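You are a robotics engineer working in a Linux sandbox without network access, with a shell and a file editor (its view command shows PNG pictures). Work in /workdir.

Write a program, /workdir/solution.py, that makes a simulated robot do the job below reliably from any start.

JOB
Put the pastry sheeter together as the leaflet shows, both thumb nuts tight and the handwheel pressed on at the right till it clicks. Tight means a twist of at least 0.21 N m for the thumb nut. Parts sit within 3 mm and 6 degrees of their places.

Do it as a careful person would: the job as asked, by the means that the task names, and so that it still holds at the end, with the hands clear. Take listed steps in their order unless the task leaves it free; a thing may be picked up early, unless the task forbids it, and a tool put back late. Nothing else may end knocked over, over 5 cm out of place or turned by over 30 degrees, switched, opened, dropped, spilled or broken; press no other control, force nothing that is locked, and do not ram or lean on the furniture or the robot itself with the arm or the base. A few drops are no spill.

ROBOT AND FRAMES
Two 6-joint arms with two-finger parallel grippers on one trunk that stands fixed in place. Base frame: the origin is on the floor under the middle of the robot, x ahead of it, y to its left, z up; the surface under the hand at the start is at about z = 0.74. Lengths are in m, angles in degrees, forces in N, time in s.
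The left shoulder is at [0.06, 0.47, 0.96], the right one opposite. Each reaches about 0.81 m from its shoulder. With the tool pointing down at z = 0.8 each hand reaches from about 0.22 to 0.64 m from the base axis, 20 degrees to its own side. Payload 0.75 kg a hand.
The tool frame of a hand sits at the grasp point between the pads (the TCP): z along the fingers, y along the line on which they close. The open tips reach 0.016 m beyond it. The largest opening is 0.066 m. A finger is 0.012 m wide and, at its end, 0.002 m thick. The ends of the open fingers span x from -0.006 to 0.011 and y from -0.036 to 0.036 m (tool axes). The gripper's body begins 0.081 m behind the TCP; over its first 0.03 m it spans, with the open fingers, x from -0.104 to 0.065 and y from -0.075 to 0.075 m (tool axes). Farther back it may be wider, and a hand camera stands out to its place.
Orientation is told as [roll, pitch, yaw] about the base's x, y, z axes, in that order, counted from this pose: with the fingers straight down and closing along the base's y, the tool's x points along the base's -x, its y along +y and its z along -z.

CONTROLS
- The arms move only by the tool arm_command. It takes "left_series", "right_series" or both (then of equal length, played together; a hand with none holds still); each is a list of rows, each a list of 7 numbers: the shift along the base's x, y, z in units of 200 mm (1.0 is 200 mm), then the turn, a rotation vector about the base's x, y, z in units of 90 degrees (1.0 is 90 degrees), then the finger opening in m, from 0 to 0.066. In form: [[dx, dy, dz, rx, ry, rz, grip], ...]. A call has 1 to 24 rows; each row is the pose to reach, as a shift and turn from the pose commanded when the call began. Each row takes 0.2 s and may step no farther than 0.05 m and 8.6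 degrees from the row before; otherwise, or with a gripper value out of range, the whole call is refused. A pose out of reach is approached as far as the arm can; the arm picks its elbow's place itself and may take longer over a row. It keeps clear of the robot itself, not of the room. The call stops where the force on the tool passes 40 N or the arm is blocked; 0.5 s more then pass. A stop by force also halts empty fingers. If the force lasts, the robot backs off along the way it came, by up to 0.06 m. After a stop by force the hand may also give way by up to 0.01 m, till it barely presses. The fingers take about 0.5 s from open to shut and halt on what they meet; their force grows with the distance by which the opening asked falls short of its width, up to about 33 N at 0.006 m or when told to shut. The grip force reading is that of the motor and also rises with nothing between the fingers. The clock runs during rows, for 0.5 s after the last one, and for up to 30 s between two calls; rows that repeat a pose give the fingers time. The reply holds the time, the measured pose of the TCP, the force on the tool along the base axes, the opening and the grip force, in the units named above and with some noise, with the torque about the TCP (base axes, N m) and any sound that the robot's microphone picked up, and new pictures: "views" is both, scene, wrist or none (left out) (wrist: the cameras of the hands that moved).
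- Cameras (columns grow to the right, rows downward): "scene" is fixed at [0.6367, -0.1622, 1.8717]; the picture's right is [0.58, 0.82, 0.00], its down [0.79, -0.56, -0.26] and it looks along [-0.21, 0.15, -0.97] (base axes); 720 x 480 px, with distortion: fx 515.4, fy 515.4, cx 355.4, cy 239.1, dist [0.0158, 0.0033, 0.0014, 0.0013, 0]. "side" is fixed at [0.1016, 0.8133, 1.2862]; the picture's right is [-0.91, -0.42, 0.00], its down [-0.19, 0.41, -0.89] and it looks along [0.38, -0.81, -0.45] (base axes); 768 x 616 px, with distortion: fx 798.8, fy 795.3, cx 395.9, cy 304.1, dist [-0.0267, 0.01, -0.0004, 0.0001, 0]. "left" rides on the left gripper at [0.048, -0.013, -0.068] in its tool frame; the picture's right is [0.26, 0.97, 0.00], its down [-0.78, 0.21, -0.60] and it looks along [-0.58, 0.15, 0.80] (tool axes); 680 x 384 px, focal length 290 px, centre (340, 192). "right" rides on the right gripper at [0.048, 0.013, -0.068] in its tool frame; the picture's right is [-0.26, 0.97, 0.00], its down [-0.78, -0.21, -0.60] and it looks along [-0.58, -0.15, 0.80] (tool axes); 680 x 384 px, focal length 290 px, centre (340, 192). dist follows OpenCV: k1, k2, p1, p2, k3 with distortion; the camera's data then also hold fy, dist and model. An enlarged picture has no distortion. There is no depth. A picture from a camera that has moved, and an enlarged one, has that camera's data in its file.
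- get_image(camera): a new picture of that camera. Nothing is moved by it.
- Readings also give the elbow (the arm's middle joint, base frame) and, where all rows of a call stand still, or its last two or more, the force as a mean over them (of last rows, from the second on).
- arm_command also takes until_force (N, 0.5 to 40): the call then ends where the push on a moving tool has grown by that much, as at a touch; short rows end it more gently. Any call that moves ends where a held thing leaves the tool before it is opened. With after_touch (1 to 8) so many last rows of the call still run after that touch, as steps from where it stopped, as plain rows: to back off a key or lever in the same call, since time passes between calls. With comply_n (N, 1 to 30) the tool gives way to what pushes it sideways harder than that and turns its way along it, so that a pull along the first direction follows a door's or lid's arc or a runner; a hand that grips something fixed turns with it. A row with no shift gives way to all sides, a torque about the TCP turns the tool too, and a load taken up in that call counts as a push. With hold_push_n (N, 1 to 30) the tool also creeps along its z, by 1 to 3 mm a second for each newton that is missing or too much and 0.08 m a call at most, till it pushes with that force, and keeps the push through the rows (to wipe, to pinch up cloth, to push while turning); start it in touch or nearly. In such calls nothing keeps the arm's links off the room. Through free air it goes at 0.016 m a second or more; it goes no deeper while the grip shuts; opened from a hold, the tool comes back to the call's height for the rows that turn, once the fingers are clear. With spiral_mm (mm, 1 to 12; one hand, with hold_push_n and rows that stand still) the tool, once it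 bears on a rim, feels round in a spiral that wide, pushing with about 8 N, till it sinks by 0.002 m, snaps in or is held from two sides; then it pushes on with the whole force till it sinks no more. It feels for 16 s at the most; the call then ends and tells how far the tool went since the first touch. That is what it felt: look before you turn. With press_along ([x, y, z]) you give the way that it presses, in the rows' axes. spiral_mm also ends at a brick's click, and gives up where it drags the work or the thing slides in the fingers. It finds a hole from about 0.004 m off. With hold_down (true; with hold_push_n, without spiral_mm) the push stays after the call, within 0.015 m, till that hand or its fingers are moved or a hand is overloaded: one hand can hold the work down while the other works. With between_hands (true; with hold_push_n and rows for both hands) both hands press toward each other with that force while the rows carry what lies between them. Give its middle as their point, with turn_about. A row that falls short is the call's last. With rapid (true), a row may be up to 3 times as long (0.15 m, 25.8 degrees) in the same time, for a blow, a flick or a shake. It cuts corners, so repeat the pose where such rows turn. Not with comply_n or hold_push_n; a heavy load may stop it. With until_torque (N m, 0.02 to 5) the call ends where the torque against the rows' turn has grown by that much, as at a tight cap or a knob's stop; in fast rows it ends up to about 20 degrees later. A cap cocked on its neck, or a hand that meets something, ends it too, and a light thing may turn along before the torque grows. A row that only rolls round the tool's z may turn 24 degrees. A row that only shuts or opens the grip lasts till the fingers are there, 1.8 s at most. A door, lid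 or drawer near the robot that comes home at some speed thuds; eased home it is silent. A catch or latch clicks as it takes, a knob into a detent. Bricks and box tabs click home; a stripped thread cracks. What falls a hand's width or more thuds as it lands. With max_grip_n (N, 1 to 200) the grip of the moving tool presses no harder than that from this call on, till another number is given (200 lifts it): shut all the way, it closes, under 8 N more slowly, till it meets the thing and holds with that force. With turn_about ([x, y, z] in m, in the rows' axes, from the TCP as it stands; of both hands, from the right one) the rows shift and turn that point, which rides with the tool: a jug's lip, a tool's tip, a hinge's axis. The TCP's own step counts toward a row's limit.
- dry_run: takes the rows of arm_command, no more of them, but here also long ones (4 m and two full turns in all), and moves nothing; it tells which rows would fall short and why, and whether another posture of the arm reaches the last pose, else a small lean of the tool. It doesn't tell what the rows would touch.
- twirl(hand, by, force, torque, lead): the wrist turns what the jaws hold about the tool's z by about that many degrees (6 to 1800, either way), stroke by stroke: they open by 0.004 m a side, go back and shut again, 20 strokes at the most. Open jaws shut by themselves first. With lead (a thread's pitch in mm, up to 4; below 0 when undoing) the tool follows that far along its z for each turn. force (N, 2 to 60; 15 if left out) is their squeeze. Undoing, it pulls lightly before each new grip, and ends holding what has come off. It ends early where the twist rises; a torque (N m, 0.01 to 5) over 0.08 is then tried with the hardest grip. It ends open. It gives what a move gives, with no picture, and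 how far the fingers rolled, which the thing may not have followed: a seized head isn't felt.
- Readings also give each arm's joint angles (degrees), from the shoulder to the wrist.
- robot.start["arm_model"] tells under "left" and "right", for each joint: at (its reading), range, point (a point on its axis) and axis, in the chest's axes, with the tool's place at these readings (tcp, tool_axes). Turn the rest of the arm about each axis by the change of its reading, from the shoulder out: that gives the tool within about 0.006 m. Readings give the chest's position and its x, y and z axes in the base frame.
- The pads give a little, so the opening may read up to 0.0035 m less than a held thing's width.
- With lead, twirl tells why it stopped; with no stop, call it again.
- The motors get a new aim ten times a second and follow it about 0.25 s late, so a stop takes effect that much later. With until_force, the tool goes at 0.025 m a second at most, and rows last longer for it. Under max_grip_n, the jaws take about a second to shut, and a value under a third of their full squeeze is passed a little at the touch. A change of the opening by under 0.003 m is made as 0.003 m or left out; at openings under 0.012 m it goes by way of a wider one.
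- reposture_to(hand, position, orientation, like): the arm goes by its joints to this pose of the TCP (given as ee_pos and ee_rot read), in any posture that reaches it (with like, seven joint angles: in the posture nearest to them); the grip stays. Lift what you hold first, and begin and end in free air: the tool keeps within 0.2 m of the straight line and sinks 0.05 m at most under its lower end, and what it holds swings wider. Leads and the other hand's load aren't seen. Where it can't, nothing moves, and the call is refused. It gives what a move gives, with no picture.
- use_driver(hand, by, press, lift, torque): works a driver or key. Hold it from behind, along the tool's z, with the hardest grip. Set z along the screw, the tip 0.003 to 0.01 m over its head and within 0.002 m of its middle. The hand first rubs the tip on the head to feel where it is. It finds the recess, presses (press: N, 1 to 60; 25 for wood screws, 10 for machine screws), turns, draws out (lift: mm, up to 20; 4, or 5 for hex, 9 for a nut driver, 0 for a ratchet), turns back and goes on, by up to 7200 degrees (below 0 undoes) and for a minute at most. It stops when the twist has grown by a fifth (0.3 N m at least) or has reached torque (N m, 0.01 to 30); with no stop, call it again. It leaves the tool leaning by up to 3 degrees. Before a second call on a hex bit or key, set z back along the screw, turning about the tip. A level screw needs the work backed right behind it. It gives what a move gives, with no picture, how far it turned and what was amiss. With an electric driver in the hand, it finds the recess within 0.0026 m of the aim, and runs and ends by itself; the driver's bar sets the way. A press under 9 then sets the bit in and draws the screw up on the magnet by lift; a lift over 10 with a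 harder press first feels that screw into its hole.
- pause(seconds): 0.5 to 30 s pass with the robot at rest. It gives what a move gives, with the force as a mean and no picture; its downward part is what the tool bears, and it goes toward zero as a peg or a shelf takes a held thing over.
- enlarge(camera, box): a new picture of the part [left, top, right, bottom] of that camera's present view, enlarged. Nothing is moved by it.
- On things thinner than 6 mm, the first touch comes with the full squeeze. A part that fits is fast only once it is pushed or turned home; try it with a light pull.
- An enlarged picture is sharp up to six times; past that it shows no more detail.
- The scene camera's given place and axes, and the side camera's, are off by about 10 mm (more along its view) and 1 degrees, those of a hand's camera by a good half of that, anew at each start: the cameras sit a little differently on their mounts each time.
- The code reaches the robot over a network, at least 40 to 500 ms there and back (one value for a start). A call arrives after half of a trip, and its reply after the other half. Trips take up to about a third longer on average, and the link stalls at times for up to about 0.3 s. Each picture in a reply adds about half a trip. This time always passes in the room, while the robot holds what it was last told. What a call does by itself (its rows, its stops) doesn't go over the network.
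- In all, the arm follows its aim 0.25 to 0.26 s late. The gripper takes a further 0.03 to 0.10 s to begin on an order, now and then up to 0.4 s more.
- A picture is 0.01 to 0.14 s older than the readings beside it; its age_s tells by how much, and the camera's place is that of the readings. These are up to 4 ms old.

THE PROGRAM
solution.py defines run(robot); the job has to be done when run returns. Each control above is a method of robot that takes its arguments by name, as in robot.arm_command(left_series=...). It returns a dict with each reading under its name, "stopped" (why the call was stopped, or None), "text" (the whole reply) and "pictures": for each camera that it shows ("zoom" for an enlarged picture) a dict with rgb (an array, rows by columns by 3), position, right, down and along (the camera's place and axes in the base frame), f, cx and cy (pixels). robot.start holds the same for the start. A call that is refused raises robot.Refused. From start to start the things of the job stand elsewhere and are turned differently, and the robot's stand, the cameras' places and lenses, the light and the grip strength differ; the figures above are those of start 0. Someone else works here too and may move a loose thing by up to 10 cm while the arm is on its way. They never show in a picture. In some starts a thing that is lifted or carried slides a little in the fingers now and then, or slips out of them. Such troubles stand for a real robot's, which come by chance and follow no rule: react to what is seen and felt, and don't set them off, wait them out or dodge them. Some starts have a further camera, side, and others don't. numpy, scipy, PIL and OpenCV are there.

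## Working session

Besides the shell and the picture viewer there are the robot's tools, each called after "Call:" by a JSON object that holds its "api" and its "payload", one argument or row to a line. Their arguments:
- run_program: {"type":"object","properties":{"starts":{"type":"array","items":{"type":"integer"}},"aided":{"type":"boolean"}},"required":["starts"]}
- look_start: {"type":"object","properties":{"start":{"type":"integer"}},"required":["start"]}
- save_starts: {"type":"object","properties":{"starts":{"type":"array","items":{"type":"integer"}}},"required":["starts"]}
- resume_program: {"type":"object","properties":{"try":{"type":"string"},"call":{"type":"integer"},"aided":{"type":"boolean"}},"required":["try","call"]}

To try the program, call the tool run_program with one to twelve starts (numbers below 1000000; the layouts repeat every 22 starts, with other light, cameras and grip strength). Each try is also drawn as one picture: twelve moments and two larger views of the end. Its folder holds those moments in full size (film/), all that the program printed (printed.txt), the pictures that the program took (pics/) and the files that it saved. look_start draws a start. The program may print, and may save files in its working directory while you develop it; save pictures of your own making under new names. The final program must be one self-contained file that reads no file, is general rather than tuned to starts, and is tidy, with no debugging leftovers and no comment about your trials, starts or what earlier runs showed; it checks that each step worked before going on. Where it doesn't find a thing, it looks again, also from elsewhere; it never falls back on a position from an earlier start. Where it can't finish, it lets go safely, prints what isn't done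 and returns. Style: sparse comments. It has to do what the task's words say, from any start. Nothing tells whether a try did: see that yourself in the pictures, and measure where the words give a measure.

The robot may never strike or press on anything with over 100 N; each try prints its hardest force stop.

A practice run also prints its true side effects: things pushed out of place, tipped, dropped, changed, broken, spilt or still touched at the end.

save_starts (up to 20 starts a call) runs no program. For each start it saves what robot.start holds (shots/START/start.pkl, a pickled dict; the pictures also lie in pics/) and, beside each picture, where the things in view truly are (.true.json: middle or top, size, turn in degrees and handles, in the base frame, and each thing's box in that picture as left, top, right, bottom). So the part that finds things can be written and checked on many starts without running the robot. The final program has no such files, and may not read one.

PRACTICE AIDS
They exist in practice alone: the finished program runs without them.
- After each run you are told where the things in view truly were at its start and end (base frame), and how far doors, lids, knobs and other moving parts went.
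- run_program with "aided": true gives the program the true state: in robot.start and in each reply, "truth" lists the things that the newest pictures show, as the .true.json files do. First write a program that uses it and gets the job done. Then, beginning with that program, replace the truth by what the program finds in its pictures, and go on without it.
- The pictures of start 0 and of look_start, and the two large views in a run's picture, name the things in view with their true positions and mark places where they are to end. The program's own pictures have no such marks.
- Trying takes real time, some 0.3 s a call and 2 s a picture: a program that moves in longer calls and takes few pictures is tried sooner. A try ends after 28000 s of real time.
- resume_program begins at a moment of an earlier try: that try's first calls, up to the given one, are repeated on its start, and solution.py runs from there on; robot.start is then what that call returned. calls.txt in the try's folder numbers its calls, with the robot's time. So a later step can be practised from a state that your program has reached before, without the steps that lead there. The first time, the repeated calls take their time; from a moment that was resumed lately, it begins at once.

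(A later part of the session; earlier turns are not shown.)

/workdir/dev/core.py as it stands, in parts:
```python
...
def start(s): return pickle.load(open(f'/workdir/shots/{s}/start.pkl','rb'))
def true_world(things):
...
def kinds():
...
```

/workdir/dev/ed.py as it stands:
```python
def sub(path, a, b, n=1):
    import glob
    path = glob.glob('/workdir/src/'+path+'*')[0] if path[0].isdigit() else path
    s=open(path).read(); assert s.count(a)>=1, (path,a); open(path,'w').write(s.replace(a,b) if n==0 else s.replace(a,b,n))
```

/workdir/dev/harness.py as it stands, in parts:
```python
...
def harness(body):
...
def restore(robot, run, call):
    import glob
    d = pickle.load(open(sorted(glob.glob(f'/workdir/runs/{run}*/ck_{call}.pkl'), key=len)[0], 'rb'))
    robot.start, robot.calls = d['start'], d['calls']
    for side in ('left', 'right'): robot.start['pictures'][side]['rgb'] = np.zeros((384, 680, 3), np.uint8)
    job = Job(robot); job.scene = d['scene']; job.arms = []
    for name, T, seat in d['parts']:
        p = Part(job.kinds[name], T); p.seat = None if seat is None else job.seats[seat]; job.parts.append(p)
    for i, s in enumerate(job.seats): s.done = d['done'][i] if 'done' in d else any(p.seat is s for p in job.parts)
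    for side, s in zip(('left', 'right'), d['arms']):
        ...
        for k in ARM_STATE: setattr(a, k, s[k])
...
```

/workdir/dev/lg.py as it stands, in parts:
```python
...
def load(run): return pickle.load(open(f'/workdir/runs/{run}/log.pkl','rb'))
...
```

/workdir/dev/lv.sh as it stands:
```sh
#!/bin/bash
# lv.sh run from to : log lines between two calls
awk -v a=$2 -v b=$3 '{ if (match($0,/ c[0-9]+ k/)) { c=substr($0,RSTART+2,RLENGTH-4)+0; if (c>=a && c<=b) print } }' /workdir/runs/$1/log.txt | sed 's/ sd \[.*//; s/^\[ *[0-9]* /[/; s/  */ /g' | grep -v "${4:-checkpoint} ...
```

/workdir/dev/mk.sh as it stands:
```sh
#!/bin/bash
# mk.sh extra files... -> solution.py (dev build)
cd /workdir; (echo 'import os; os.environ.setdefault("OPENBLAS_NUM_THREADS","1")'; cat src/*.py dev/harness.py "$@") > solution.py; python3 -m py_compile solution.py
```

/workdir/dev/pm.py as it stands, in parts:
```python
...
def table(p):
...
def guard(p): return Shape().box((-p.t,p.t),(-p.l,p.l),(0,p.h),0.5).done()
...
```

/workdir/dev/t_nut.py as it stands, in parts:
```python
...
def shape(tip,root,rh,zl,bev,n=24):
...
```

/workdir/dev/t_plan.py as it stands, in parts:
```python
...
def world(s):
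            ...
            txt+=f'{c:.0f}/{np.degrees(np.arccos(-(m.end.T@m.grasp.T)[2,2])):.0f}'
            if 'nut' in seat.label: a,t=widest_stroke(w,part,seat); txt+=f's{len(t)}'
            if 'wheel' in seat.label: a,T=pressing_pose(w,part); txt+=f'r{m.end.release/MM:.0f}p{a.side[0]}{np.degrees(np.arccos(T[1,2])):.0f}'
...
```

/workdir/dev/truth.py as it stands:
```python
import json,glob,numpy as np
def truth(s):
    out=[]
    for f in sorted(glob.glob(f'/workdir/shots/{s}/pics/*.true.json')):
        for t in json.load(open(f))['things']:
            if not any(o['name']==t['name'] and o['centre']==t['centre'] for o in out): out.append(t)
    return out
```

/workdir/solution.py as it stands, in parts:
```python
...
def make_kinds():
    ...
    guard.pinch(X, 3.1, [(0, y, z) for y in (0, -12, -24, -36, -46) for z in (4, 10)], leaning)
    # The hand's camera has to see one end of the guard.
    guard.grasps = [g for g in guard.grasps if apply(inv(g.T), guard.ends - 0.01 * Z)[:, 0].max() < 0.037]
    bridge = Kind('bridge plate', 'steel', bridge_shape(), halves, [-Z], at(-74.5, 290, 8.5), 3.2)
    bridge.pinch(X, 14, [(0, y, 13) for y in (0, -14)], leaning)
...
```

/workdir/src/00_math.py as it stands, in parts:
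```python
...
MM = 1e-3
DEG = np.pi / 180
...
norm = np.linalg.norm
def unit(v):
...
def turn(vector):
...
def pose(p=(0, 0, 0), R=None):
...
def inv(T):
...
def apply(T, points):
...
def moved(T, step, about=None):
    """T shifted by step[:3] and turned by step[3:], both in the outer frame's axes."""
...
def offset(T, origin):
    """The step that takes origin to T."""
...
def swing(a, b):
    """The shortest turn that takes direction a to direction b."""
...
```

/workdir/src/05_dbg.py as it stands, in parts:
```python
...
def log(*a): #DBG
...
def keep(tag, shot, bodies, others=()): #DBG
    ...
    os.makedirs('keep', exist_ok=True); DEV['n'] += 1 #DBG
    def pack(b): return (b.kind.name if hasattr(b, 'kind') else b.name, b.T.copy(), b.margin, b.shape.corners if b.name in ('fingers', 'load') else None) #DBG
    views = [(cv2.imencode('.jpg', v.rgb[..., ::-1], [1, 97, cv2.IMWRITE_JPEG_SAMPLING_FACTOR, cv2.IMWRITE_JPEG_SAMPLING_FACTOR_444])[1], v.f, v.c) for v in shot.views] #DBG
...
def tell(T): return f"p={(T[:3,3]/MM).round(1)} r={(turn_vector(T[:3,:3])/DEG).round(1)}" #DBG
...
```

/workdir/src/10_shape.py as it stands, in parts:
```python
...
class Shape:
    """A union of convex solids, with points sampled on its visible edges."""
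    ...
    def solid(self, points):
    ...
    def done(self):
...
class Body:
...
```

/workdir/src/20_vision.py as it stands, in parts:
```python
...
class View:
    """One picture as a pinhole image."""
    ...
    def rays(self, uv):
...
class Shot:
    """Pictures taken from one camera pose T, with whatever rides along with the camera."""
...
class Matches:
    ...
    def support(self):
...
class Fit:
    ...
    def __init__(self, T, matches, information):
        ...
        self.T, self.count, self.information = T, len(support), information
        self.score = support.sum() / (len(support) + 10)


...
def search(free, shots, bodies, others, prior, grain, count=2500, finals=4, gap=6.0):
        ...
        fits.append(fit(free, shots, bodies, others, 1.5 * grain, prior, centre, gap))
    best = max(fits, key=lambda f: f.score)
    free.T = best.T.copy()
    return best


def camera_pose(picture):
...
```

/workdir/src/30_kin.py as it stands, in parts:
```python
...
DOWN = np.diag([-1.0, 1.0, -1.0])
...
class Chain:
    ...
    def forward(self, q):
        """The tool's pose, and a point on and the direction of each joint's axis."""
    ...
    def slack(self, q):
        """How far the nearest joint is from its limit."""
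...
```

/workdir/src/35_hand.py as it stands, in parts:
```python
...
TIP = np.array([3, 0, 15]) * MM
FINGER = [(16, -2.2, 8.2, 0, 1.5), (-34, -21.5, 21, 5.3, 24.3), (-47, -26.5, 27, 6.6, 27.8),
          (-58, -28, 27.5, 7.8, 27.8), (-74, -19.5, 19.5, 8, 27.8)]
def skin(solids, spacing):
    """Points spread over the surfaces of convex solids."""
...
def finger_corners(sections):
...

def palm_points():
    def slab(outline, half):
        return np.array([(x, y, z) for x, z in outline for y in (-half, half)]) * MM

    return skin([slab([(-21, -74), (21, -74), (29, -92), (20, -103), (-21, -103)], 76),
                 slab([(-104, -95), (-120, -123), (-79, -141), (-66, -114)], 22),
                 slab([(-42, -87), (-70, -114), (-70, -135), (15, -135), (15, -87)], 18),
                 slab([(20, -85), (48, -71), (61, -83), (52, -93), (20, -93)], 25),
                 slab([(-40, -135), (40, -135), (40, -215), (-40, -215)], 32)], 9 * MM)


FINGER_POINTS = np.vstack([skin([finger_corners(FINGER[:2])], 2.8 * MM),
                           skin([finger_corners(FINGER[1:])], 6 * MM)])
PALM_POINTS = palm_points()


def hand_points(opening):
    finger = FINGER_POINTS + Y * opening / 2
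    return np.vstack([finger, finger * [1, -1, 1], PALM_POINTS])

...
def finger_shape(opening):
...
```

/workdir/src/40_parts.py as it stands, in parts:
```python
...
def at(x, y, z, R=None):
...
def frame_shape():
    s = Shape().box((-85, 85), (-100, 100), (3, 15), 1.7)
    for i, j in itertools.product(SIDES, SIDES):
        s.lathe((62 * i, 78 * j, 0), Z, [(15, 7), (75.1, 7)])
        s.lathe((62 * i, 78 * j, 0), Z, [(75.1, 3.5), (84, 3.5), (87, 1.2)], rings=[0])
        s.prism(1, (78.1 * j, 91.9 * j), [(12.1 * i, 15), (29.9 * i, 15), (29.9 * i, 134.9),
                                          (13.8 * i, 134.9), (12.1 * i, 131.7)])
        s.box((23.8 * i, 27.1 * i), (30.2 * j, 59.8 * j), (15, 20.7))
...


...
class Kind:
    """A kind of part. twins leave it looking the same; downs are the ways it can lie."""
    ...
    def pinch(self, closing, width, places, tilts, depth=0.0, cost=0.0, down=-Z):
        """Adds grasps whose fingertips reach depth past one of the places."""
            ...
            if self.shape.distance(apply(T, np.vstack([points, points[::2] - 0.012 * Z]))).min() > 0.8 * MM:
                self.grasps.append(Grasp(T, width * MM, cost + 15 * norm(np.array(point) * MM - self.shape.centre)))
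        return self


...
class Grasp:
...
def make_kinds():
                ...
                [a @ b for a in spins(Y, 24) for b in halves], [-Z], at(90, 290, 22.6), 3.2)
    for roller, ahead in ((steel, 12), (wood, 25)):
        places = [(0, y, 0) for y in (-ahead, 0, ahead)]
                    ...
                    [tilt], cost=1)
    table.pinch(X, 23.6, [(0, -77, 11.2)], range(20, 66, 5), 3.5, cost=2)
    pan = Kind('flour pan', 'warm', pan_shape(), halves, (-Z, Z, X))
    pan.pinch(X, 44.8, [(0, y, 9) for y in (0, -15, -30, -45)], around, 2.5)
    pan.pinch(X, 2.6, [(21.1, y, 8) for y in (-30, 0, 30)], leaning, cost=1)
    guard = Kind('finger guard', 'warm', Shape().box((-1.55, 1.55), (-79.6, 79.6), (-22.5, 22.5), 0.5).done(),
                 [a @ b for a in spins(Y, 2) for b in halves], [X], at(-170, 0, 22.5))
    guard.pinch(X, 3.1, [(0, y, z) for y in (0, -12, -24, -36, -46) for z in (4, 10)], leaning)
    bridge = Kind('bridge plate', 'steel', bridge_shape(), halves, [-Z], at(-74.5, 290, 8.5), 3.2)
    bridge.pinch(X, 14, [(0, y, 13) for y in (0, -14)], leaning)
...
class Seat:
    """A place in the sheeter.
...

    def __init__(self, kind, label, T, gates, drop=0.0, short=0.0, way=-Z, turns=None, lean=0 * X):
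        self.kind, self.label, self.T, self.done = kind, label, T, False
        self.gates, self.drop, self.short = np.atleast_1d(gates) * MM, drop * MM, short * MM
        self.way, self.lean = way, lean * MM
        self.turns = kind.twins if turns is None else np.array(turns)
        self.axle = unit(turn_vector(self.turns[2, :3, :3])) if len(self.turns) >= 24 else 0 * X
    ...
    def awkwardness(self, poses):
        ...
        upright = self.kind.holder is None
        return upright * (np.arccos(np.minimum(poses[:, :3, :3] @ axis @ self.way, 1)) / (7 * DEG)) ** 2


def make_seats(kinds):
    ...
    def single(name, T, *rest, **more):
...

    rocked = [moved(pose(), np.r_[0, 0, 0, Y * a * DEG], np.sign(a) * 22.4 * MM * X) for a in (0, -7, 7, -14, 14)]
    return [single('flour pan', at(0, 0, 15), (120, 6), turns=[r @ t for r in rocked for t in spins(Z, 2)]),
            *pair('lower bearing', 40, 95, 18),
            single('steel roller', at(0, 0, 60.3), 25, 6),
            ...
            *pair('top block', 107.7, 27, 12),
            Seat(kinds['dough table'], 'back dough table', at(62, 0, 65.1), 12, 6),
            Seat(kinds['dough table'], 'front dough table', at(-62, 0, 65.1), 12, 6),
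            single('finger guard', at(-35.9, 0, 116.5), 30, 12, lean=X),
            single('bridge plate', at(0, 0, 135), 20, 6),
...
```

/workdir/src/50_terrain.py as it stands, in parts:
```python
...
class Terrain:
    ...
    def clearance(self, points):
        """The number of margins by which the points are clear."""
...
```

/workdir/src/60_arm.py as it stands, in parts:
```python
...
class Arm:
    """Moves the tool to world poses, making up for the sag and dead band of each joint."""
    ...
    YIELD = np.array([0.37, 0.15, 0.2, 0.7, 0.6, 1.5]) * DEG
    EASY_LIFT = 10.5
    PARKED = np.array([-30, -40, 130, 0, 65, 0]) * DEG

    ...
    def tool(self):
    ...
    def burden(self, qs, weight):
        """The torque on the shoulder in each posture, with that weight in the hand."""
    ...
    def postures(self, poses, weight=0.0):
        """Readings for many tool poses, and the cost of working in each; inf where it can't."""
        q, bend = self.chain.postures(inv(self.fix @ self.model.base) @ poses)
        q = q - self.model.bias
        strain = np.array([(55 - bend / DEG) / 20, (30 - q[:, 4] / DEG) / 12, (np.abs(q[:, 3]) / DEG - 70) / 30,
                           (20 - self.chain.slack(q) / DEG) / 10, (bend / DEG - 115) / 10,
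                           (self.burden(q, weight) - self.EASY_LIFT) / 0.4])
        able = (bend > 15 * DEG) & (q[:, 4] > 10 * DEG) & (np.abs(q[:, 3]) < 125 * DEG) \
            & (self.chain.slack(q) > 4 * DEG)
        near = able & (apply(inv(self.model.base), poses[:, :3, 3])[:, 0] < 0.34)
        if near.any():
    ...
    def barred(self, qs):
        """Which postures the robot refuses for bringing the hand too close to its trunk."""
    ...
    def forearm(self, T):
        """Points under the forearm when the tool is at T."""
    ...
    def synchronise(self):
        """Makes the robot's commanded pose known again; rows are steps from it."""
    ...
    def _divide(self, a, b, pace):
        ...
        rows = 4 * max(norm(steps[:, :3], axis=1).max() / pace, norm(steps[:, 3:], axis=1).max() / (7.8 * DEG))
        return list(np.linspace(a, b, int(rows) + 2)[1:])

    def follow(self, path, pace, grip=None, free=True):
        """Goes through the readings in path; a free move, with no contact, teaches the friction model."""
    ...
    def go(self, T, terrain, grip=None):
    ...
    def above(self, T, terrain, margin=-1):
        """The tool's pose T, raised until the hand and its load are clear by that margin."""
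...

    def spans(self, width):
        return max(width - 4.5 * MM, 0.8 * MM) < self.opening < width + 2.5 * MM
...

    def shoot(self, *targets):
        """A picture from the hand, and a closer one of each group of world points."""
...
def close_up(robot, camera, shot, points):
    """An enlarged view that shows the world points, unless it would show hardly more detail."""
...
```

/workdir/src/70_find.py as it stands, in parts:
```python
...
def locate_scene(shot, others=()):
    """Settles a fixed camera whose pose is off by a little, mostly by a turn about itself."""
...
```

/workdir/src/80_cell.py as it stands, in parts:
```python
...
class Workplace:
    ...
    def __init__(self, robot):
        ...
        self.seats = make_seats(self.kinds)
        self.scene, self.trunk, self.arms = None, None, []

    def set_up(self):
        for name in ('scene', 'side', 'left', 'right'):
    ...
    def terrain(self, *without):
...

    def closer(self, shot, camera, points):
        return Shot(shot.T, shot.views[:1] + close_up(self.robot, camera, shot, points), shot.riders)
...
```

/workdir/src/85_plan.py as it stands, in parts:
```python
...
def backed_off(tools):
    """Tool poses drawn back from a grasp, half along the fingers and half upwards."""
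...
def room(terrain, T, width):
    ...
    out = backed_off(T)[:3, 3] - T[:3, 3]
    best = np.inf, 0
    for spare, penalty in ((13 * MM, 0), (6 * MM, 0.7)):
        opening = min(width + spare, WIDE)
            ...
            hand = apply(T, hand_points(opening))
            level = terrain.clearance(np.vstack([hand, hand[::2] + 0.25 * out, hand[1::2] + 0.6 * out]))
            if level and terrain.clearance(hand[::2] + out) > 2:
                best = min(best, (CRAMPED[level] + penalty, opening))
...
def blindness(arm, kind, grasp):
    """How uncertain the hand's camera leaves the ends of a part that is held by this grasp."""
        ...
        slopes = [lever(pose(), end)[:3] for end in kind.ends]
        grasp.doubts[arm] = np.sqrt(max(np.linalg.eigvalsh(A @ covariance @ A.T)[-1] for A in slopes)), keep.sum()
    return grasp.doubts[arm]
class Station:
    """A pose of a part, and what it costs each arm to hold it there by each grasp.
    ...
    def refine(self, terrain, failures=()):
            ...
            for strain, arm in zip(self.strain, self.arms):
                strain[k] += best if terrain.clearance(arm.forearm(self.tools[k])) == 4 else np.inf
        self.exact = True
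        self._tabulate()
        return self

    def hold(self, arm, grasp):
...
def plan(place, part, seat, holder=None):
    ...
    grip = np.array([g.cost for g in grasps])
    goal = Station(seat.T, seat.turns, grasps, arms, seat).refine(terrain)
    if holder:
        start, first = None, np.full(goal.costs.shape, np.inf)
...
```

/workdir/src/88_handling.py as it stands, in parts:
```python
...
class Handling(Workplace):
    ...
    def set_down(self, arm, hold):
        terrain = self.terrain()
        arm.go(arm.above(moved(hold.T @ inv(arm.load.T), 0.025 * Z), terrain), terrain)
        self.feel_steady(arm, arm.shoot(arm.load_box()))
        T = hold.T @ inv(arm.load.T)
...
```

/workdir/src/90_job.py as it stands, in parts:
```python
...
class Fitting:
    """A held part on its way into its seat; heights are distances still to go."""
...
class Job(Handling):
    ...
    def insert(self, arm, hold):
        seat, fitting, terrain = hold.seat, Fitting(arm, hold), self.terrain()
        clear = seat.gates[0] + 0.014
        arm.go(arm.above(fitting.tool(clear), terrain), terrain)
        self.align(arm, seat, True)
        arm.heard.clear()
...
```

```bash
cd /workdir
python3 - <<'E'
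import sys; sys.path.insert(0,'dev')
from ed import sub
# evidence
sub('20','''        self.score = support.sum() / (len(support) + 10)
''','''        self.score, self.evidence = support.sum() / (len(support) + 10), (support - 0.4).sum()
''')
sub('20','''    best = max(fits, key=lambda f: f.score)
''','''    best = max(fits, key=lambda f: f.score if sign < 0 else f.evidence - offset(f.T, centre) @ prior @ offset(f.T, centre))
''')
# hand solids
sub('35','''def palm_points():
    def slab(outline, half):
        return np.array([(x, y, z) for x, z in outline for y in (-half, half)]) * MM

    return skin([slab([(-21, -74), (21, -74), (29, -92), (20, -103), (-21, -103)], 76),
                 slab([(-104, -95), (-120, -123), (-79, -141), (-66, -114)], 22),
                 slab([(-42, -87), (-70, -114), (-70, -135), (15, -135), (15, -87)], 18),
                 slab([(20, -85), (48, -71), (61, -83), (52, -93), (20, -93)], 25),
                 slab([(-40, -135), (40, -135), (40, -215), (-40, -215)], 32)], 9 * MM)


''','''def slab(outline, half):
    return np.array([(x, y, z) for x, z in outline for y in (-half, half)]) * MM


def solids(corners):
    s = Shape()
    for points in corners:
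        s.solid(points / MM)
    return s.done()


PALM = solids([slab([(-21, -74), (21, -74), (29, -92), (20, -103), (-21, -103)], 76),
               slab([(-104, -95), (-120, -123), (-79, -141), (-66, -114)], 22),
               slab([(-42, -87), (-70, -114), (-70, -135), (15, -135), (15, -87)], 18),
               slab([(20, -85), (48, -71), (61, -83), (52, -93), (20, -93)], 25),
               slab([(-40, -135), (40, -135), (40, -215), (-40, -215)], 32)])
FOREARM = solids([slab([(-35, -25), (35, -25), (35, 320), (-35, 320)], 35)])
''')
sub('35','PALM_POINTS = palm_points()','PALM_POINTS = skin(PALM.corners, 9 * MM)')
sub('35','''    s = Shape()
    corners = (finger_corners(FINGER) + Y * opening / 2) / MM
    s.solid(corners)
    s.solid(corners * [1, -1, 1])
    return s.done()
''','''    corners = finger_corners(FINGER) + Y * opening / 2
    return solids([corners, corners * [1, -1, 1]])
''')
# parts
sub('40','''                self.grasps.append(Grasp(T, width * MM, cost + 15 * norm(np.array(point) * MM - self.shape.centre)))
''','''                arm = np.array(point) * MM - self.shape.centre
                droop = self.weight * abs(np.cross(arm, closing)[2]) / 0.06
                self.grasps.append(Grasp(T, width * MM, cost + 15 * norm(arm) + droop ** 2))
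''')
sub('40','''    table.pinch(X, 23.6, [(0, -77, 11.2)], range(20, 66, 5), 3.5, cost=2)
''','')
sub('40','((steel, 12), (wood, 25))','((steel, 12), (wood, 20))')
sub('40','''    pan.pinch(X, 44.8, [(0, y, 9) for y in (0, -15, -30, -45)], around, 2.5)
    pan.pinch(X, 2.6, [(21.1, y, 8) for y in (-30, 0, 30)], leaning, cost=1)
''','''    pan.pinch(X, 44.8, [(0, 0, 9), (0, -20, 9)], around, 2.5)
    pan.pinch(X, 44.8, [(0, -35, 12), (0, -50, 12)], leaning, 2.5, cost=0.5)
    pan.pinch(X, 2.6, [(21.1, y, 8) for y in (-20, 0, 20)] + [(21.1, y, 9.5) for y in (-42, 42)], leaning, cost=1)
''')
sub('40','''    bridge = Kind(''','''    # The hand's camera has to see one end of the guard.
    guard.grasps = [g for g in guard.grasps if apply(inv(g.T), guard.ends - 0.01 * Z)[:, 0].max() < 0.037]
    bridge = Kind(''')
sub('40','''    rocked = [moved(pose(), np.r_[0, 0, 0, Y * a * DEG], np.sign(a) * 22.4 * MM * X) for a in (0, -7, 7, -14, 14)]
    return [single('flour pan', at(0, 0, 15), (120, 6), turns=[r @ t for r in rocked for t in spins(Z, 2)]),
''','''    def rocked(axis, pivot, angles):
        """Leaning poses from which a part falls into place."""
        return [a @ moved(pose(), np.r_[0, 0, 0, axis * angle * DEG], np.array(pivot) * MM) @ b
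                for angle in angles for a in spins(Z, 2 if angle else 1) for b in spins(Z, 2)]

    return [single('flour pan', at(0, 0, 15), (120, 6), 2.5, turns=rocked(Y, (22.4, 0, 1.5), (0, 7, 14, 21, 28))),
''')
sub('40','''            Seat(kinds['dough table'], 'back dough table', at(62, 0, 65.1), 12, 6),
            Seat(kinds['dough table'], 'front dough table', at(-62, 0, 65.1), 12, 6),
''','''            *(Seat(kinds['dough table'], f'{side} dough table', at(x, 0, 65.1), 12, 6,
                   turns=rocked(X, (0, -78, 11), (0, 6, 12))) for side, x in (('back', 62), ('front', -62))),
''')
sub('40','''/ (7 * DEG)) ** 2
''','''/ self.leeway) ** 2
''')
sub('40','''turns=None, lean=0 * X):''','''turns=None, lean=0 * X, leeway=5):''')
sub('40','''        self.way, self.lean = way, lean * MM
''','''        self.way, self.lean, self.leeway = way, lean * MM, leeway * DEG
''')
sub('40','''(0, 7, 14, 21, 28))),''','''(0, 7, 14, 21, 28)), leeway=11),''')
# arm
sub('60','''(bend / DEG - 115) / 10,
                           (self.burden(q, weight) - self.EASY_LIFT) / 0.4])
        able = (bend > 15 * DEG) & (q[:, 4] > 10 * DEG) & (np.abs(q[:, 3]) < 125 * DEG) \\
            & (self.chain.slack(q) > 4 * DEG)
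''','''(bend / DEG - 115) / 10, (26 - bend / DEG) / 5,
                           (2.4 - reserve) / 0.6])
        able = (bend > 10 * DEG) & (q[:, 4] > 10 * DEG) & (np.abs(q[:, 3]) < 125 * DEG) \\
            & (self.chain.slack(q) > 4 * DEG) & (reserve > 0.2)
''')
sub('60','''        q = q - self.model.bias
        strain''','''        q = q - self.model.bias
        reserve = self.STALL - self.burden(q, weight)
        strain''')
sub('60','    EASY_LIFT = 10.5\n','    STALL = 13.0\n')
sub('60','''        return list(np.linspace(a, b, int(rows) + 2)[1:])
''','''        # Near its limit the shoulder lifts only slowly.
        reserve = self.STALL - self.burden(np.linspace(a, b, 5), self.load.kind.weight if self.load else 0).max()
        if reserve < 2.6:
            rows = max(rows, (a[1] - b[1]) / (0.45 * DEG * max(reserve, 0.7)))
        return list(np.linspace(a, b, int(rows) + 2)[1:])
''')
sub('60','''    def spans(self, width):''','''    def hover(self, T, terrain):
        """Goes as far above T as clears the obstacles, or as far as the arm reaches."""
        self.fix = np.eye(4)
        poses = np.linspace(self.above(T, terrain), T, 8)
        self.go(poses[np.isfinite(self.postures(poses)[1]).argmax()], terrain)

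    def spans(self, width):''')
sub('60','''    def shoot(self, *targets):''','''    def links(self):
        """The hand and the forearm, for what they hide from other cameras."""
        elbow, wrist = apply(self.model.base, self.chain.forward(self.q + self.model.bias)[1][2::2])
        return [Body(finger_shape(self.opening), self.tool, 'fingers', 3 * MM), Body(PALM, self.tool, 'palm', 7 * MM),
                Body(FOREARM, pose(wrist, swing(Z, elbow - wrist)), 'forearm', 7 * MM)]

    def shoot(self, *targets):''')
sub('05',"('fingers', 'load')","('fingers', 'load', 'palm', 'forearm')")
# cell
sub('80','''    def closer(self, shot, camera, points):''','''    def witness(self, arm):
        """The fixed camera's close view of what the arm holds."""
        shot = Shot(self.scene, [self.wide], [Body(b.shape, inv(self.scene) @ b.T, b.name, b.margin) for b in arm.links()])
        shot.views = close_up(self.robot, 'scene', shot, apply(arm.tool @ arm.load.T, arm.load.shape.vertices))
        return shot

    def closer(self, shot, camera, points):''')
sub('80','''        self.scene, self.trunk, self.arms = None, None, []
''','''        self.scene, self.trunk, self.arms = None, None, []
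        self.wide = View(robot.start['pictures']['scene'])
''')
sub('dev/harness.py','''    job = Job(robot); job.scene''','''    robot.start['pictures']['scene']['rgb'] = np.zeros((480, 720, 3), np.uint8)
    job = Job(robot); job.scene''')
# plan
sub('85','''            level = terrain.clearance(np.vstack([hand, hand[::2] + 0.25 * out, hand[1::2] + 0.6 * out]))
''','''            level = terrain.clearance(np.vstack([hand, shut, hand[::2] + 0.25 * out, hand[1::2] + 0.6 * out]))
''')
sub('85','''    best = np.inf, 0
    for spare''','''    best, shut = (np.inf, 0), apply(T, hand_points(width)[:2 * len(FINGER_POINTS)])
    for spare''')
sub('85','''                strain[k] += best if terrain.clearance(arm.forearm(self.tools[k])) == 4 else np.inf
''','''                strain[k] += best if terrain.clearance(arm.forearm(self.tools[k])) == 4 else np.inf
                if self.seat and self.seat.kind.long and np.isfinite(strain[k]):
                    strain[k] += 0.7 * np.log(max(blindness(arm, self.seat.kind, self.grasps[self.index[k]]) / MM, 1)) ** 2
''')
sub('85',''' for A in slopes)), keep.sum()''',''' for A in slopes))''')
sub('85','''arms, seat).refine(terrain)
    if holder:''','''arms, seat).refine(terrain, seat.failures)
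    if holder:''')
sub('40','''self.T, self.done = kind, label, T, False''','''self.T, self.done, self.failures = kind, label, T, False, []''')
sub('88','''        terrain = self.terrain()
        arm.go(arm.above(moved(hold.T @ inv(arm.load.T), 0.025 * Z), terrain), terrain)
''','''        arm.hover(moved(hold.T @ inv(arm.load.T), 0.025 * Z), self.terrain())
''')
sub('90','''        seat, fitting, terrain = hold.seat, Fitting(arm, hold), self.terrain()
        clear = seat.gates[0] + 0.014
        arm.go(arm.above(fitting.tool(clear), terrain), terrain)
''','''        seat, fitting = hold.seat, Fitting(arm, hold)
        clear = seat.gates[0] + 0.014
        arm.hover(fitting.tool(clear), self.terrain())
''')
sub('dev/t_plan.py','''            if 'nut' in''','''            if 'pan' in seat.label or 'table' in seat.label: txt+=f'w{m.grasp.width/MM:.0f}k{np.degrees(np.arccos(min(m.end.T[2,2],1))):.0f}'
            if 'nut' in''')
E
cd dev; export OMP_NUM_THREADS=1; (python3 t_plan.py 0 1 2 3 4 5 6 7 8 9 10 > o1.txt 2>&1 & python3 t_plan.py 11 12 13 14 15 16 17 18 19 20 21 > o2.txt 2>&1; wait); cat o1.txt o2.txt | awk '{print $1,$2,"|",$5,$8,"|",$11,$12,$13,$14,"|",$15,$16,$17,$18}'; grep -c FAIL o1.txt o2.txt
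```

```text
0 R5/31w3k7 | L2/45 L3/45 | R6/21w2k6 R2/0w2k0 L4/45 L3/60 | R2/50s11 R1/20s11 R4/60r2pr20 40s
1 RL18/33w3k14 | L2/45 L2/45 | RL25/41w2k12 R4/30w2k0 L3/45 L2/60 | R5/60s11 RR11/60s10 R4/60r2pr20 42s
2 R6/31w3k7 | L4/47 L3/33 | R12/23w2k12 R4/21w2k6 L4/45 L3/60 | R2/50s11 R1/30s11 R4/60r2pr20 33s
3 R2/7w45k7 | L8/47 L6/52 | R3/10w2k0 R2/0w2k0 R2/0 LR7/30 | R1/30s11 R0/10s11 R5/60r2pr15 31s
4 R1/7w45k7 | LR9/0 L4/52 | R3/10w2k0 R2/0w2k0 R2/0 R1/45 | R1/20s11 R1/20s11 R11/45r5pr10 49s
5 R5/20w3k14 | L2/45 L2/30 | R8/21w2k6 R3/40w2k0 L4/30 L1/30 | R1/40s11 R1/20s11 R5/60r2pr20 44s
6 R4/17w3k7 | L2/45 L2/30 | R6/20w2k0 R3/10w2k0 R3/0 L1/30 | R1/40s11 R1/20s11 R5/60r2pr15 46s
7 R2/7w45k7 | L4/47 L2/30 | R4/10w2k0 R3/0w2k0 R2/0 L1/45 | R1/30s11 R1/30s11 R5/60r2pr15 39s
8 R7/33w3k14 | L4/47 L3/33 | R17/23w2k12 R3/10w2k0 L4/45 L2/60 | R2/50s11 R1/30s11 R4/60r2pr20 33s
9 R8/33w3k14 | L2/45 L3/33 | RL20/23w2k12 R10/18w56k12 L3/45 L1/45 | R2/50s11 R1/30s11 R4/60r2pr20 52s
10 R8/33w3k14 | L1/30 L1/30 | RL12/20w2k0 R4/40w2k0 L2/0 L0/30 | R2/50s11 R1/30s11 R4/60r2pr20 38s
11 R6/31w3k7 | L4/45 L3/33 | R9/21w2k6 R3/10w2k0 L3/45 L2/60 | R2/40s11 R1/20s11 R4/60r2pr15 36s
12 R1/7w45k7 | LR8/0 L5/52 | R3/10w2k0 R3/40w2k0 R2/0 R1/45 | R1/10s11 R0/10s11 R12/45r5pr10 47s
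13 R6/31w3k7 | L1/30 L1/30 | R10/21w2k6 R3/20w2k0 L2/0 L0/30 | R2/50s11 R2/40s11 R4/60r2pr20 30s
14 R2/7w45k7 | LR11/0 LR15/0 | R3/0w2k0 R3/0w2k0 R4/45 R2/45 | R1/30s11 FAIL R8/60r2pr10 44s
15 R2/7w45k7 | L6/47 L3/41 | R4/20w2k0 R2/0w2k0 R2/0 L2/45 | R1/30s11 R1/20s11 R6/60r2pr10 43s
16 R6/31w3k7 | L1/15 L1/15 | RL12/10w2k0 R3/10w2k0 L2/0 L0/15 | R2/50s11 R1/30s11 R4/60r2pr20 44s
17 R4/17w3k7 | L2/45 L3/45 | R5/20w2k0 R3/10w2k0 R3/0 L2/60 | R1/40s11 R4/70s11 R4/60r2pr20 38s
18 R8/33w3k14 | L4/47 L5/45 | R13/23w2k12 R4/20w2k0 R5/45 LR12/45 | R2/50s11 R1/30s11 R4/60r2pr20 31s
19 R5/20w3k14 | L9/47 L6/52 | R8/21w2k6 R2/0w2k0 R4/30 LR8/45 | R1/40s10 R1/20s11 R5/60r2pr20 34s
20 R1/7w45k7 | FAIL LR14/30 | R3/10w2k0 R3/20w2k0 R2/0 LR8/30 | R1/40s11 R1/40s11 R5/60r2pr10 41s
21 R3/7w45k7 | LRR23/15 L6/52 | R4/20w2k0 R3/40w2k0 R2/0 LR8/30 | R1/30s11 R1/20s11 R6/60r2pr15 38s
o1.txt:0
o2.txt:2
```

```bash
cd /workdir/dev; export OMP_NUM_THREADS=1; python3 - <<'E'
from t_plan import *
for s in (14,4,12,3,21):
    w=world(s); a=w.arms[1]
    for part in [p for p in w.parts if p.name=='thumb nut']:
        k=part.kind; b=apply(inv(a.model.base),part.centre)
        if norm(b[:2]-[0.06,-0.47])>0.29: continue
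        print(s,tell(part.T),'base',b.round(3))
        st=Station(part.T,k.twins,k.grasps,w.arms); q,bend=a.chain.postures(inv(a.model.base)@st.tools)
        q2,_=a.chain.postures(inv(a.model.base)@backed_off(st.tools))
        print(len(q),'slack ok',(a.chain.slack(q)>4*DEG).sum(),(a.chain.slack(q2)>4*DEG).sum(),'unbarred',(~a.barred(q)).sum(),'q4',(q[:,4]>10*DEG).sum(),'finite',np.isfinite(st.strain[1]).sum(),st.strain[1].min().round(1),'refined',st.refine(w.terrain(part)).strain[1].min().round(1),np.isfinite(st.strain[1]).sum())
print(a.chain.range/DEG)
E
./lv.sh 028_start26 555 562 'checkpoint\|sight' 150; grep 'examine.*nut' ../runs/028_start26/log.txt | cut -c1-200
```

```text
14 p=[-154.2 -356.8    0. ] r=[  0.   0. -60.] base [ 0.26 -0.52  0.76]
1248 slack ok 942 1020 unbarred 772 q4 1218 finite 614 0.2 refined 0.5 384
14 p=[-195.5 -480.4    3. ] r=[-173.9   46.6    0. ] base [ 0.19 -0.63  0.75]
528 slack ok 416 438 unbarred 0 q4 510 finite 0 inf refined inf 0
4 p=[-186.1 -315.8    0. ] r=[ 0.  0. 29.] base [ 0.32 -0.47  0.76]
1248 slack ok 1052 1094 unbarred 1104 q4 1228 finite 880 0.1 refined 0.3 716
4 p=[-202.4 -374.1    0. ] r=[  -0.   -0. -159.] base [ 0.31 -0.53  0.76]
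1248 slack ok 1062 1090 unbarred 1080 q4 1224 finite 894 0.1 refined 0.3 804
3 p=[-178.5 -334.4    0. ] r=[  -0.   -0. -155.] base [ 0.28 -0.42  0.76]
1248 slack ok 1020 1050 unbarred 888 q4 1224 finite 754 0.2 refined 0.4 636
21 p=[-197.7 -274.8    0. ] r=[ 0.  0. 10.] base [ 0.32 -0.38  0.76]
1248 slack ok 1070 1108 unbarred 1104 q4 1224 finite 906 0.1 refined 0.3 680
21 p=[-196.7 -369.9    0. ] r=[  0.   0. 173.] base [ 0.31 -0.48  0.76]
1248 slack ok 1054 1088 unbarred 1092 q4 1228 finite 878 0.1 refined 0.3 778
[[-175.  175.]
 [-104.   70.]
 [   2.  178.]
 [-175.  175.]
 [-105.  126.]
 [-175.  175.]]
[c557 k158] inspect left thumb nut 0.64 n 359 [-1.87 -0.56 2.25 -1.32 3.31 -0. ]
[c561 k160] inspect left thumb nut 0.64 n 717 [0.05 0.64 0.16 1.89 0.51 0. ]
[c561 k161] == right thumb nut
[c561 k161] TROUBLE no grasp takes the thumb nut to its place
[c561 k161] == right thumb nut
[c561 k161] TROUBLE no grasp takes the thumb nut to its place
[c561 k161] == right thumb nut
[c561 k161] TROUBLE no grasp takes the thumb nut to its place
[c561 k161] == right thumb nut
[c561 k161] TROUBLE no grasp takes the thumb nut to its place
[c561 k161] == right thumb nut
[c561 k161] TROUBLE no grasp takes the thumb nut to its place
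[ 162 c64 k28]  examine scene [-210. -374.    8.] [('lower bearing', 0.23), ('thumb nut', 0.77)] p=[-213.  -376.8  -14.9] r=[ 0.2 -0.8 -2.2]
[ 166 c65 k29]  examine scene [-192. -316.    8.] [('lower bearing', 0.25), ('thumb nut', 0.71)] p=[-189.3 -315.8    0.2] r=[0.1 0.3 0.7]
```

```bash
cd /workdir; cat dev/dry.py | head -40; cat dev/t_cl.py | head -20; python3 -c "
import sys; sys.path.insert(0,'dev')
from truth import truth
print([t for t in truth(14) if 'nut' in t['name']]); print([t['centre'] for t in truth(36) if 'nut' in t['name']])
for s in range(22):
    print([(s,t['name'],t['centre']) for t in truth(s) if t['centre'][0]<0.25],end='')
"; python3 - <<'E'
import cv2
a=cv2.imread('/workdir/shots/14/pics/000_scene.png')[280:480,130:400]; b=cv2.imread('/workdir/shots/36/pics/000_scene.png')
import numpy as np
g=lambda im:(255*(im/255.)**0.55).astype(np.uint8)
cv2.imwrite('/workdir/v/a.png',np.hstack([cv2.resize(g(a),(648,480),interpolation=cv2.INTER_CUBIC),g(b)]))
E
```

```text
from core import *
import re,collections
st,out=load('021_start13','dry.pkl')
print(collections.Counter(re.sub(r'[-\d.]+','#',o[3])[:95] for o in out).most_common(8))
class S: start=st
A={s:Arm(S,s,np.eye(4)) for s in('left','right')}
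D=[(s,T,q,'body' in t) for s,T,q,t in out if 'body' in t and 'row 8 (' in t or 'short' not in t]
bad=np.array([d[3] for d in D]); print(len(D),bad.sum())
H=[apply(T,hand_points(0.066)) for s,T,q,b in D]; F=[A[s].forearm(T) for s,T,q,b in D]
res=[]
for x0 in np.arange(0.15,0.2,0.004):
  for z0 in np.arange(0.82,0.87,0.004):
    g=np.array([np.maximum(P[:,0]-x0,P[:,2]-z0).min() for P in map(np.vstack,zip(H,F))])
    res.append((((g<0)!=bad).sum(),((g>0)&bad).sum(),x0,z0))
print(np.array(sorted(res)[:5]).round(3).tolist()); print('safe',np.array(sorted(res,key=lambda r:r[0]+8*r[1])[:5]).round(3).tolist())
_,_,x0,z0=sorted(res)[0]
for (s,T,q,b),h,f in zip(D,H,F):
    gh,gf=(np.maximum(P[:,0]-x0,P[:,2]-z0) for P in(h,f))
    if (min(gh.min(),gf.min())<0)!=b: print(s,b,T[:3,3],T[:3,2],f'hand {gh.min()/MM:.0f}',(hand_points(0.066)[gh.argmin()]/MM).round(),f'fore {gf.min()/MM:.0f}')
for s,T,q,t in [o for o in out if 'at its end' in o[3]][:14]: print(s,(q/DEG).round(),t[22:130])
print('ok max', np.array([o[2] for o in out if 'short' not in o[3]]).max(0)/DEG, np.array([o[2] for o in out if 'short' not in o[3]]).min(0)/DEG)
from core import *
PAL={'mat':(120,60,0),'steel':(150,150,150),'black':(0,0,0),'warm':(0,140,255),'green':(0,255,0),'glare':(255,255,255)}
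A=[];B=[]
for a in sys.argv[1:]:
    r,n=a.split(':'); sh,b,o=kept(r,int(n)); v=sh.views[-1]; C=apply(inv(sh.T),b[0].centre); u=v.project(C).astype(int); r=int(0.035*v.f/C[2])
    im=draw(sh,v,b,o,gap=7); c=colours(cv2.blur(v.rgb,(3,3)),whiteness(sh)); m=np.zeros(im.shape,np.uint8)
    for k,col in PAL.items(): m[c[k]]=col
    cut=lambda x:cv2.getRectSubPix(x,(2*r,2*r),(float(u[0]),float(u[1])))
    A.append(cut(im));B.append(cut(m)); print(a,whiteness(sh))
sheet(A+B,'../v/a.png',len(A),230)
[{'name': 'thumb nut', 'centre': [0.256, -0.52, 0.764], 'size': [0.029, 0.029, 0.018], 'yaw': 16.0, 'tilt': 0, 'foot_top_z': [0.755, 0.773]}, {'name': 'thumb nut', 'centre': [0.186, -0.63, 0.749], 'size': [0.029, 0.029, 0.018], 'yaw': -134.0, 'tilt': 180, 'foot_top_z': [0.74, 0.758]}]
[[0.256, -0.52, 0.764], [0.186, -0.63, 0.749]]
[][][][][(4, 'gap block', [0.235, 0.207, 0.775])][(5, 'gap block', [0.239, 0.205, 0.775]), (5, 'gap block', [0.226, 0.296, 0.775])][(6, 'lower bearing', [0.229, 0.272, 0.768]), (6, 'lower bearing', [0.232, 0.199, 0.768]), (6, 'top block', [0.247, -0.001, 0.768]), (6, 'top block', [0.243, 0.106, 0.768])][(7, 'gap block', [0.228, 0.211, 0.775])][][][(10, 'lower bearing', [0.234, 0.44, 0.768]), (10, 'top block', [0.232, 0.385, 0.768])][][(12, 'lower bearing', [0.244, 0.23, 0.768])][][(14, 'thumb nut', [0.186, -0.63, 0.749])][][(16, 'lower bearing', [0.208, 0.454, 0.768]), (16, 'gap block', [0.218, 0.08, 0.775]), (16, 'top block', [0.243, 0.338, 0.768])][(17, 'thumb nut', [0.249, -0.311, 0.764])][][][(20, 'thumb nut', [0.215, -0.453, 0.764])][]
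```

View /workdir/v/a.png

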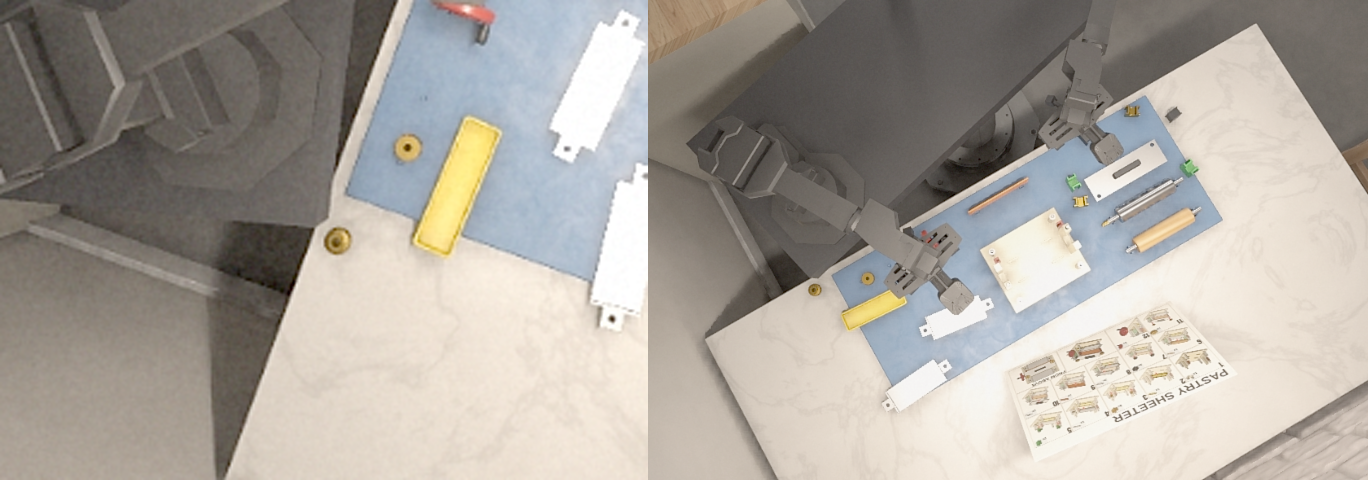

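```bash
cd /workdir; cat > dev/x_t.py <<'E'
def run(robot):
    arm = Arm(robot, 'right', np.eye(4)); arm.synchronise()
    T0 = pose([0.27, -0.62, 0.9], turn(-Z * 0.6) @ DOWN)
    arm.follow([arm.postures(T0[None])[0][0]], 0.04, 0.042)
    origin = arm.chain.forward(arm.aim)[0]; rng = np.random.default_rng(0); out = []
    while len(out) < 700:
        a = rng.uniform([-180, 0, -120], [180, 55, 120]); a[2] -= a[0] + 40
        T = pose(rng.uniform([0.15, -0.68, 0.75], [0.25, -0.56, 0.80]), Rotation.from_euler('ZXZ', a, True).as_matrix() @ DOWN)
        q = arm.chain.postures(T[None])[0]
        if arm.chain.slack(q)[0] < 8 * DEG or q[0, 4] < 15 * DEG: continue
        g = rng.choice([0.03, 0.066])
        rows = [[*map(float, s[:3] / 0.2), *map(float, s[3:] / (90 * DEG)), float(g)] for s in (offset(moved(T, np.array([0.08, -0.05, 0.05])), origin), offset(T, origin))]
        out.append((T, g, robot.dry_run(right_series=rows)['text']))
    pickle.dump(out, open('dry.pkl', 'wb'))
E
dev/mk.sh dev/x_t.py; cd dev; python3 - <<'E'
from core import *
A=[];b=[]
for s,uv in ((14,(266.3,372.5)),(36,(164,280))):
    p=start(s)['pictures']['scene']; v=View(p); W=true_world(truth(s)); sh=Shot(inv(W)@camera_pose(p),[v]); locate_scene(sh); T=W@sh.T
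    d=unit(T[:3,:3]@v.rays(uv))
    print([(T[:3,3]+d*(z-T[2,3])/d[2]).round(3).tolist() for z in (0.8,0.83)])
E
```

```text
[[0.183, -0.599, 0.8], [0.189, -0.594, 0.83]]
[[0.177, -0.605, 0.8], [0.184, -0.599, 0.83]]
```

Call:
{"api": "run_program", "payload": {
  "starts": [14]
}}

```text
start 14: the program ran to its end; ended at 159 s after 702 calls; force stops 0; side effects: none; picture: runs/029_start14/film.png
truly, at the start (base frame, m): flour pan middle [0.316, -0.557, 0.763], turned 72.0 degrees; lower bearing middle [0.396, 0.2, 0.768], turned 135.0 degrees; lower bearing middle [0.467, -0.04, 0.768], turned 142.0 degrees; gap block middle [0.424, -0.022, 0.775], turned 75.0 degrees; gap block middle [0.586, 0.197, 0.775], turned 86.0 degrees; top block middle [0.365, 0.078, 0.768], turned 88.0 degrees; top block middle [0.469, 0.268, 0.757], turned 173.0 degrees; steel roller middle [0.567, 0.061, 0.777], turned -14.0 degrees; wooden roller middle [0.647, 0.051, 0.777], turned -14.0 degrees; dough table middle [0.462, -0.432, 0.766], turned -111.0 degrees; dough table middle [0.512, -0.603, 0.766], turned 80.0 degrees; finger guard middle [0.327, -0.17, 0.777], turned -104.0 degrees; bridge plate middle [0.487, 0.089, 0.777], turned -104.0 degrees; thumb nut middle [0.256, -0.52, 0.764], turned 16.0 degrees; thumb nut middle [0.186, -0.63, 0.749], turned -134.0 degrees; handwheel middle [0.302, -0.369, 0.793], turned -13.0 degrees
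truly, at the end (base frame, m): flour pan middle [0.316, -0.557, 0.763], turned 72.0 degrees; lower bearing middle [0.396, 0.2, 0.768], turned 135.0 degrees; lower bearing middle [0.467, -0.04, 0.768], turned 142.0 degrees; gap block middle [0.424, -0.022, 0.775], turned 75.0 degrees; gap block middle [0.586, 0.197, 0.775], turned 86.0 degrees; top block middle [0.365, 0.078, 0.768], turned 88.0 degrees; top block middle [0.469, 0.268, 0.757], turned 173.0 degrees; steel roller middle [0.567, 0.061, 0.777], turned -14.0 degrees; wooden roller middle [0.647, 0.051, 0.777], turned -14.0 degrees; dough table middle [0.462, -0.432, 0.766], turned -111.0 degrees; dough table middle [0.512, -0.603, 0.766], turned 80.0 degrees; finger guard middle [0.327, -0.17, 0.777], turned -104.0 degrees; bridge plate middle [0.487, 0.089, 0.777], turned -104.0 degrees; thumb nut middle [0.256, -0.52, 0.764], turned 16.0 degrees; thumb nut middle [0.186, -0.63, 0.749], turned -134.0 degrees; handwheel middle [0.302, -0.369, 0.793], turned -13.0 degrees
```

```bash
cd /workdir/dev; python3 - <<'E'
from core import *
import re,collections
out=load('029_start14','dry.pkl')
print(collections.Counter(re.sub(r'[-\d.]+','#',o[2])[:130] for o in out).most_common(4))
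D=[(T,g,'body' in t) for T,g,t in out if 'body' in t and 'row 2 (' in t or 'short' not in t]
bad=np.array([d[2] for d in D]); print(len(D),bad.sum())
for mode in ('wide','actual'):
  H=[apply(T,hand_points(0.066 if mode=='wide' else g)[::2]) for T,g,b in D]; res=[]
  for x0 in np.arange(0.165,0.2,0.005):
   for y0 in np.arange(0.58,0.63,0.005):
    for z0 in np.arange(0.815,0.85,0.005):
     for z1 in (0.6,0.76,0.775,0.79):
      g=np.array([((P[:,0]<x0)&(P[:,1]>-y0)&(P[:,2]<z0)&(P[:,2]>z1)).any() for P in H])
      res.append(((g!=bad).sum(),(~g&bad).sum(),x0,y0,z0,z1))
  print(mode,np.array(sorted(res)[:3]).round(3).tolist()); print('safe',np.array(sorted(res,key=lambda r:r[0]+8*r[1])[:3]).round(3).tolist())
near=[(b) for T,g,b in D if norm(apply(T,TIP)-[0.186,-0.63,0.75])<0.02]; print(len(near),sum(near))
E
```

```text
[('every row is in reach', 359), ("right hand would fall short: row # (row #: the arm would meet the robot's body; short by # m and # degrees; no clear posture reach", 308), ('right hand would fall short: row #, # (row #: joint # at its end (# is at the shoulder); short by # m and # degrees; no clear post', 18), ('right hand would fall short: row # (row #: joint # at its end (# is at the shoulder); short by # m and # degrees; no clear posture', 8)]
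668 309
wide [[30.0, 11.0, 0.17, 0.595, 0.845, 0.76], [31.0, 11.0, 0.17, 0.595, 0.845, 0.6], [33.0, 10.0, 0.17, 0.595, 0.85, 0.76]]
safe [[79.0, 1.0, 0.18, 0.605, 0.835, 0.76], [80.0, 1.0, 0.175, 0.61, 0.845, 0.76], [80.0, 1.0, 0.175, 0.61, 0.845, 0.775]]
actual [[32.0, 8.0, 0.18, 0.595, 0.835, 0.76], [32.0, 9.0, 0.18, 0.595, 0.835, 0.775], [32.0, 12.0, 0.175, 0.6, 0.835, 0.775]]
safe [[33.0, 2.0, 0.18, 0.6, 0.835, 0.775], [35.0, 2.0, 0.18, 0.6, 0.835, 0.76], [38.0, 2.0, 0.18, 0.6, 0.835, 0.6]]
38 22
```

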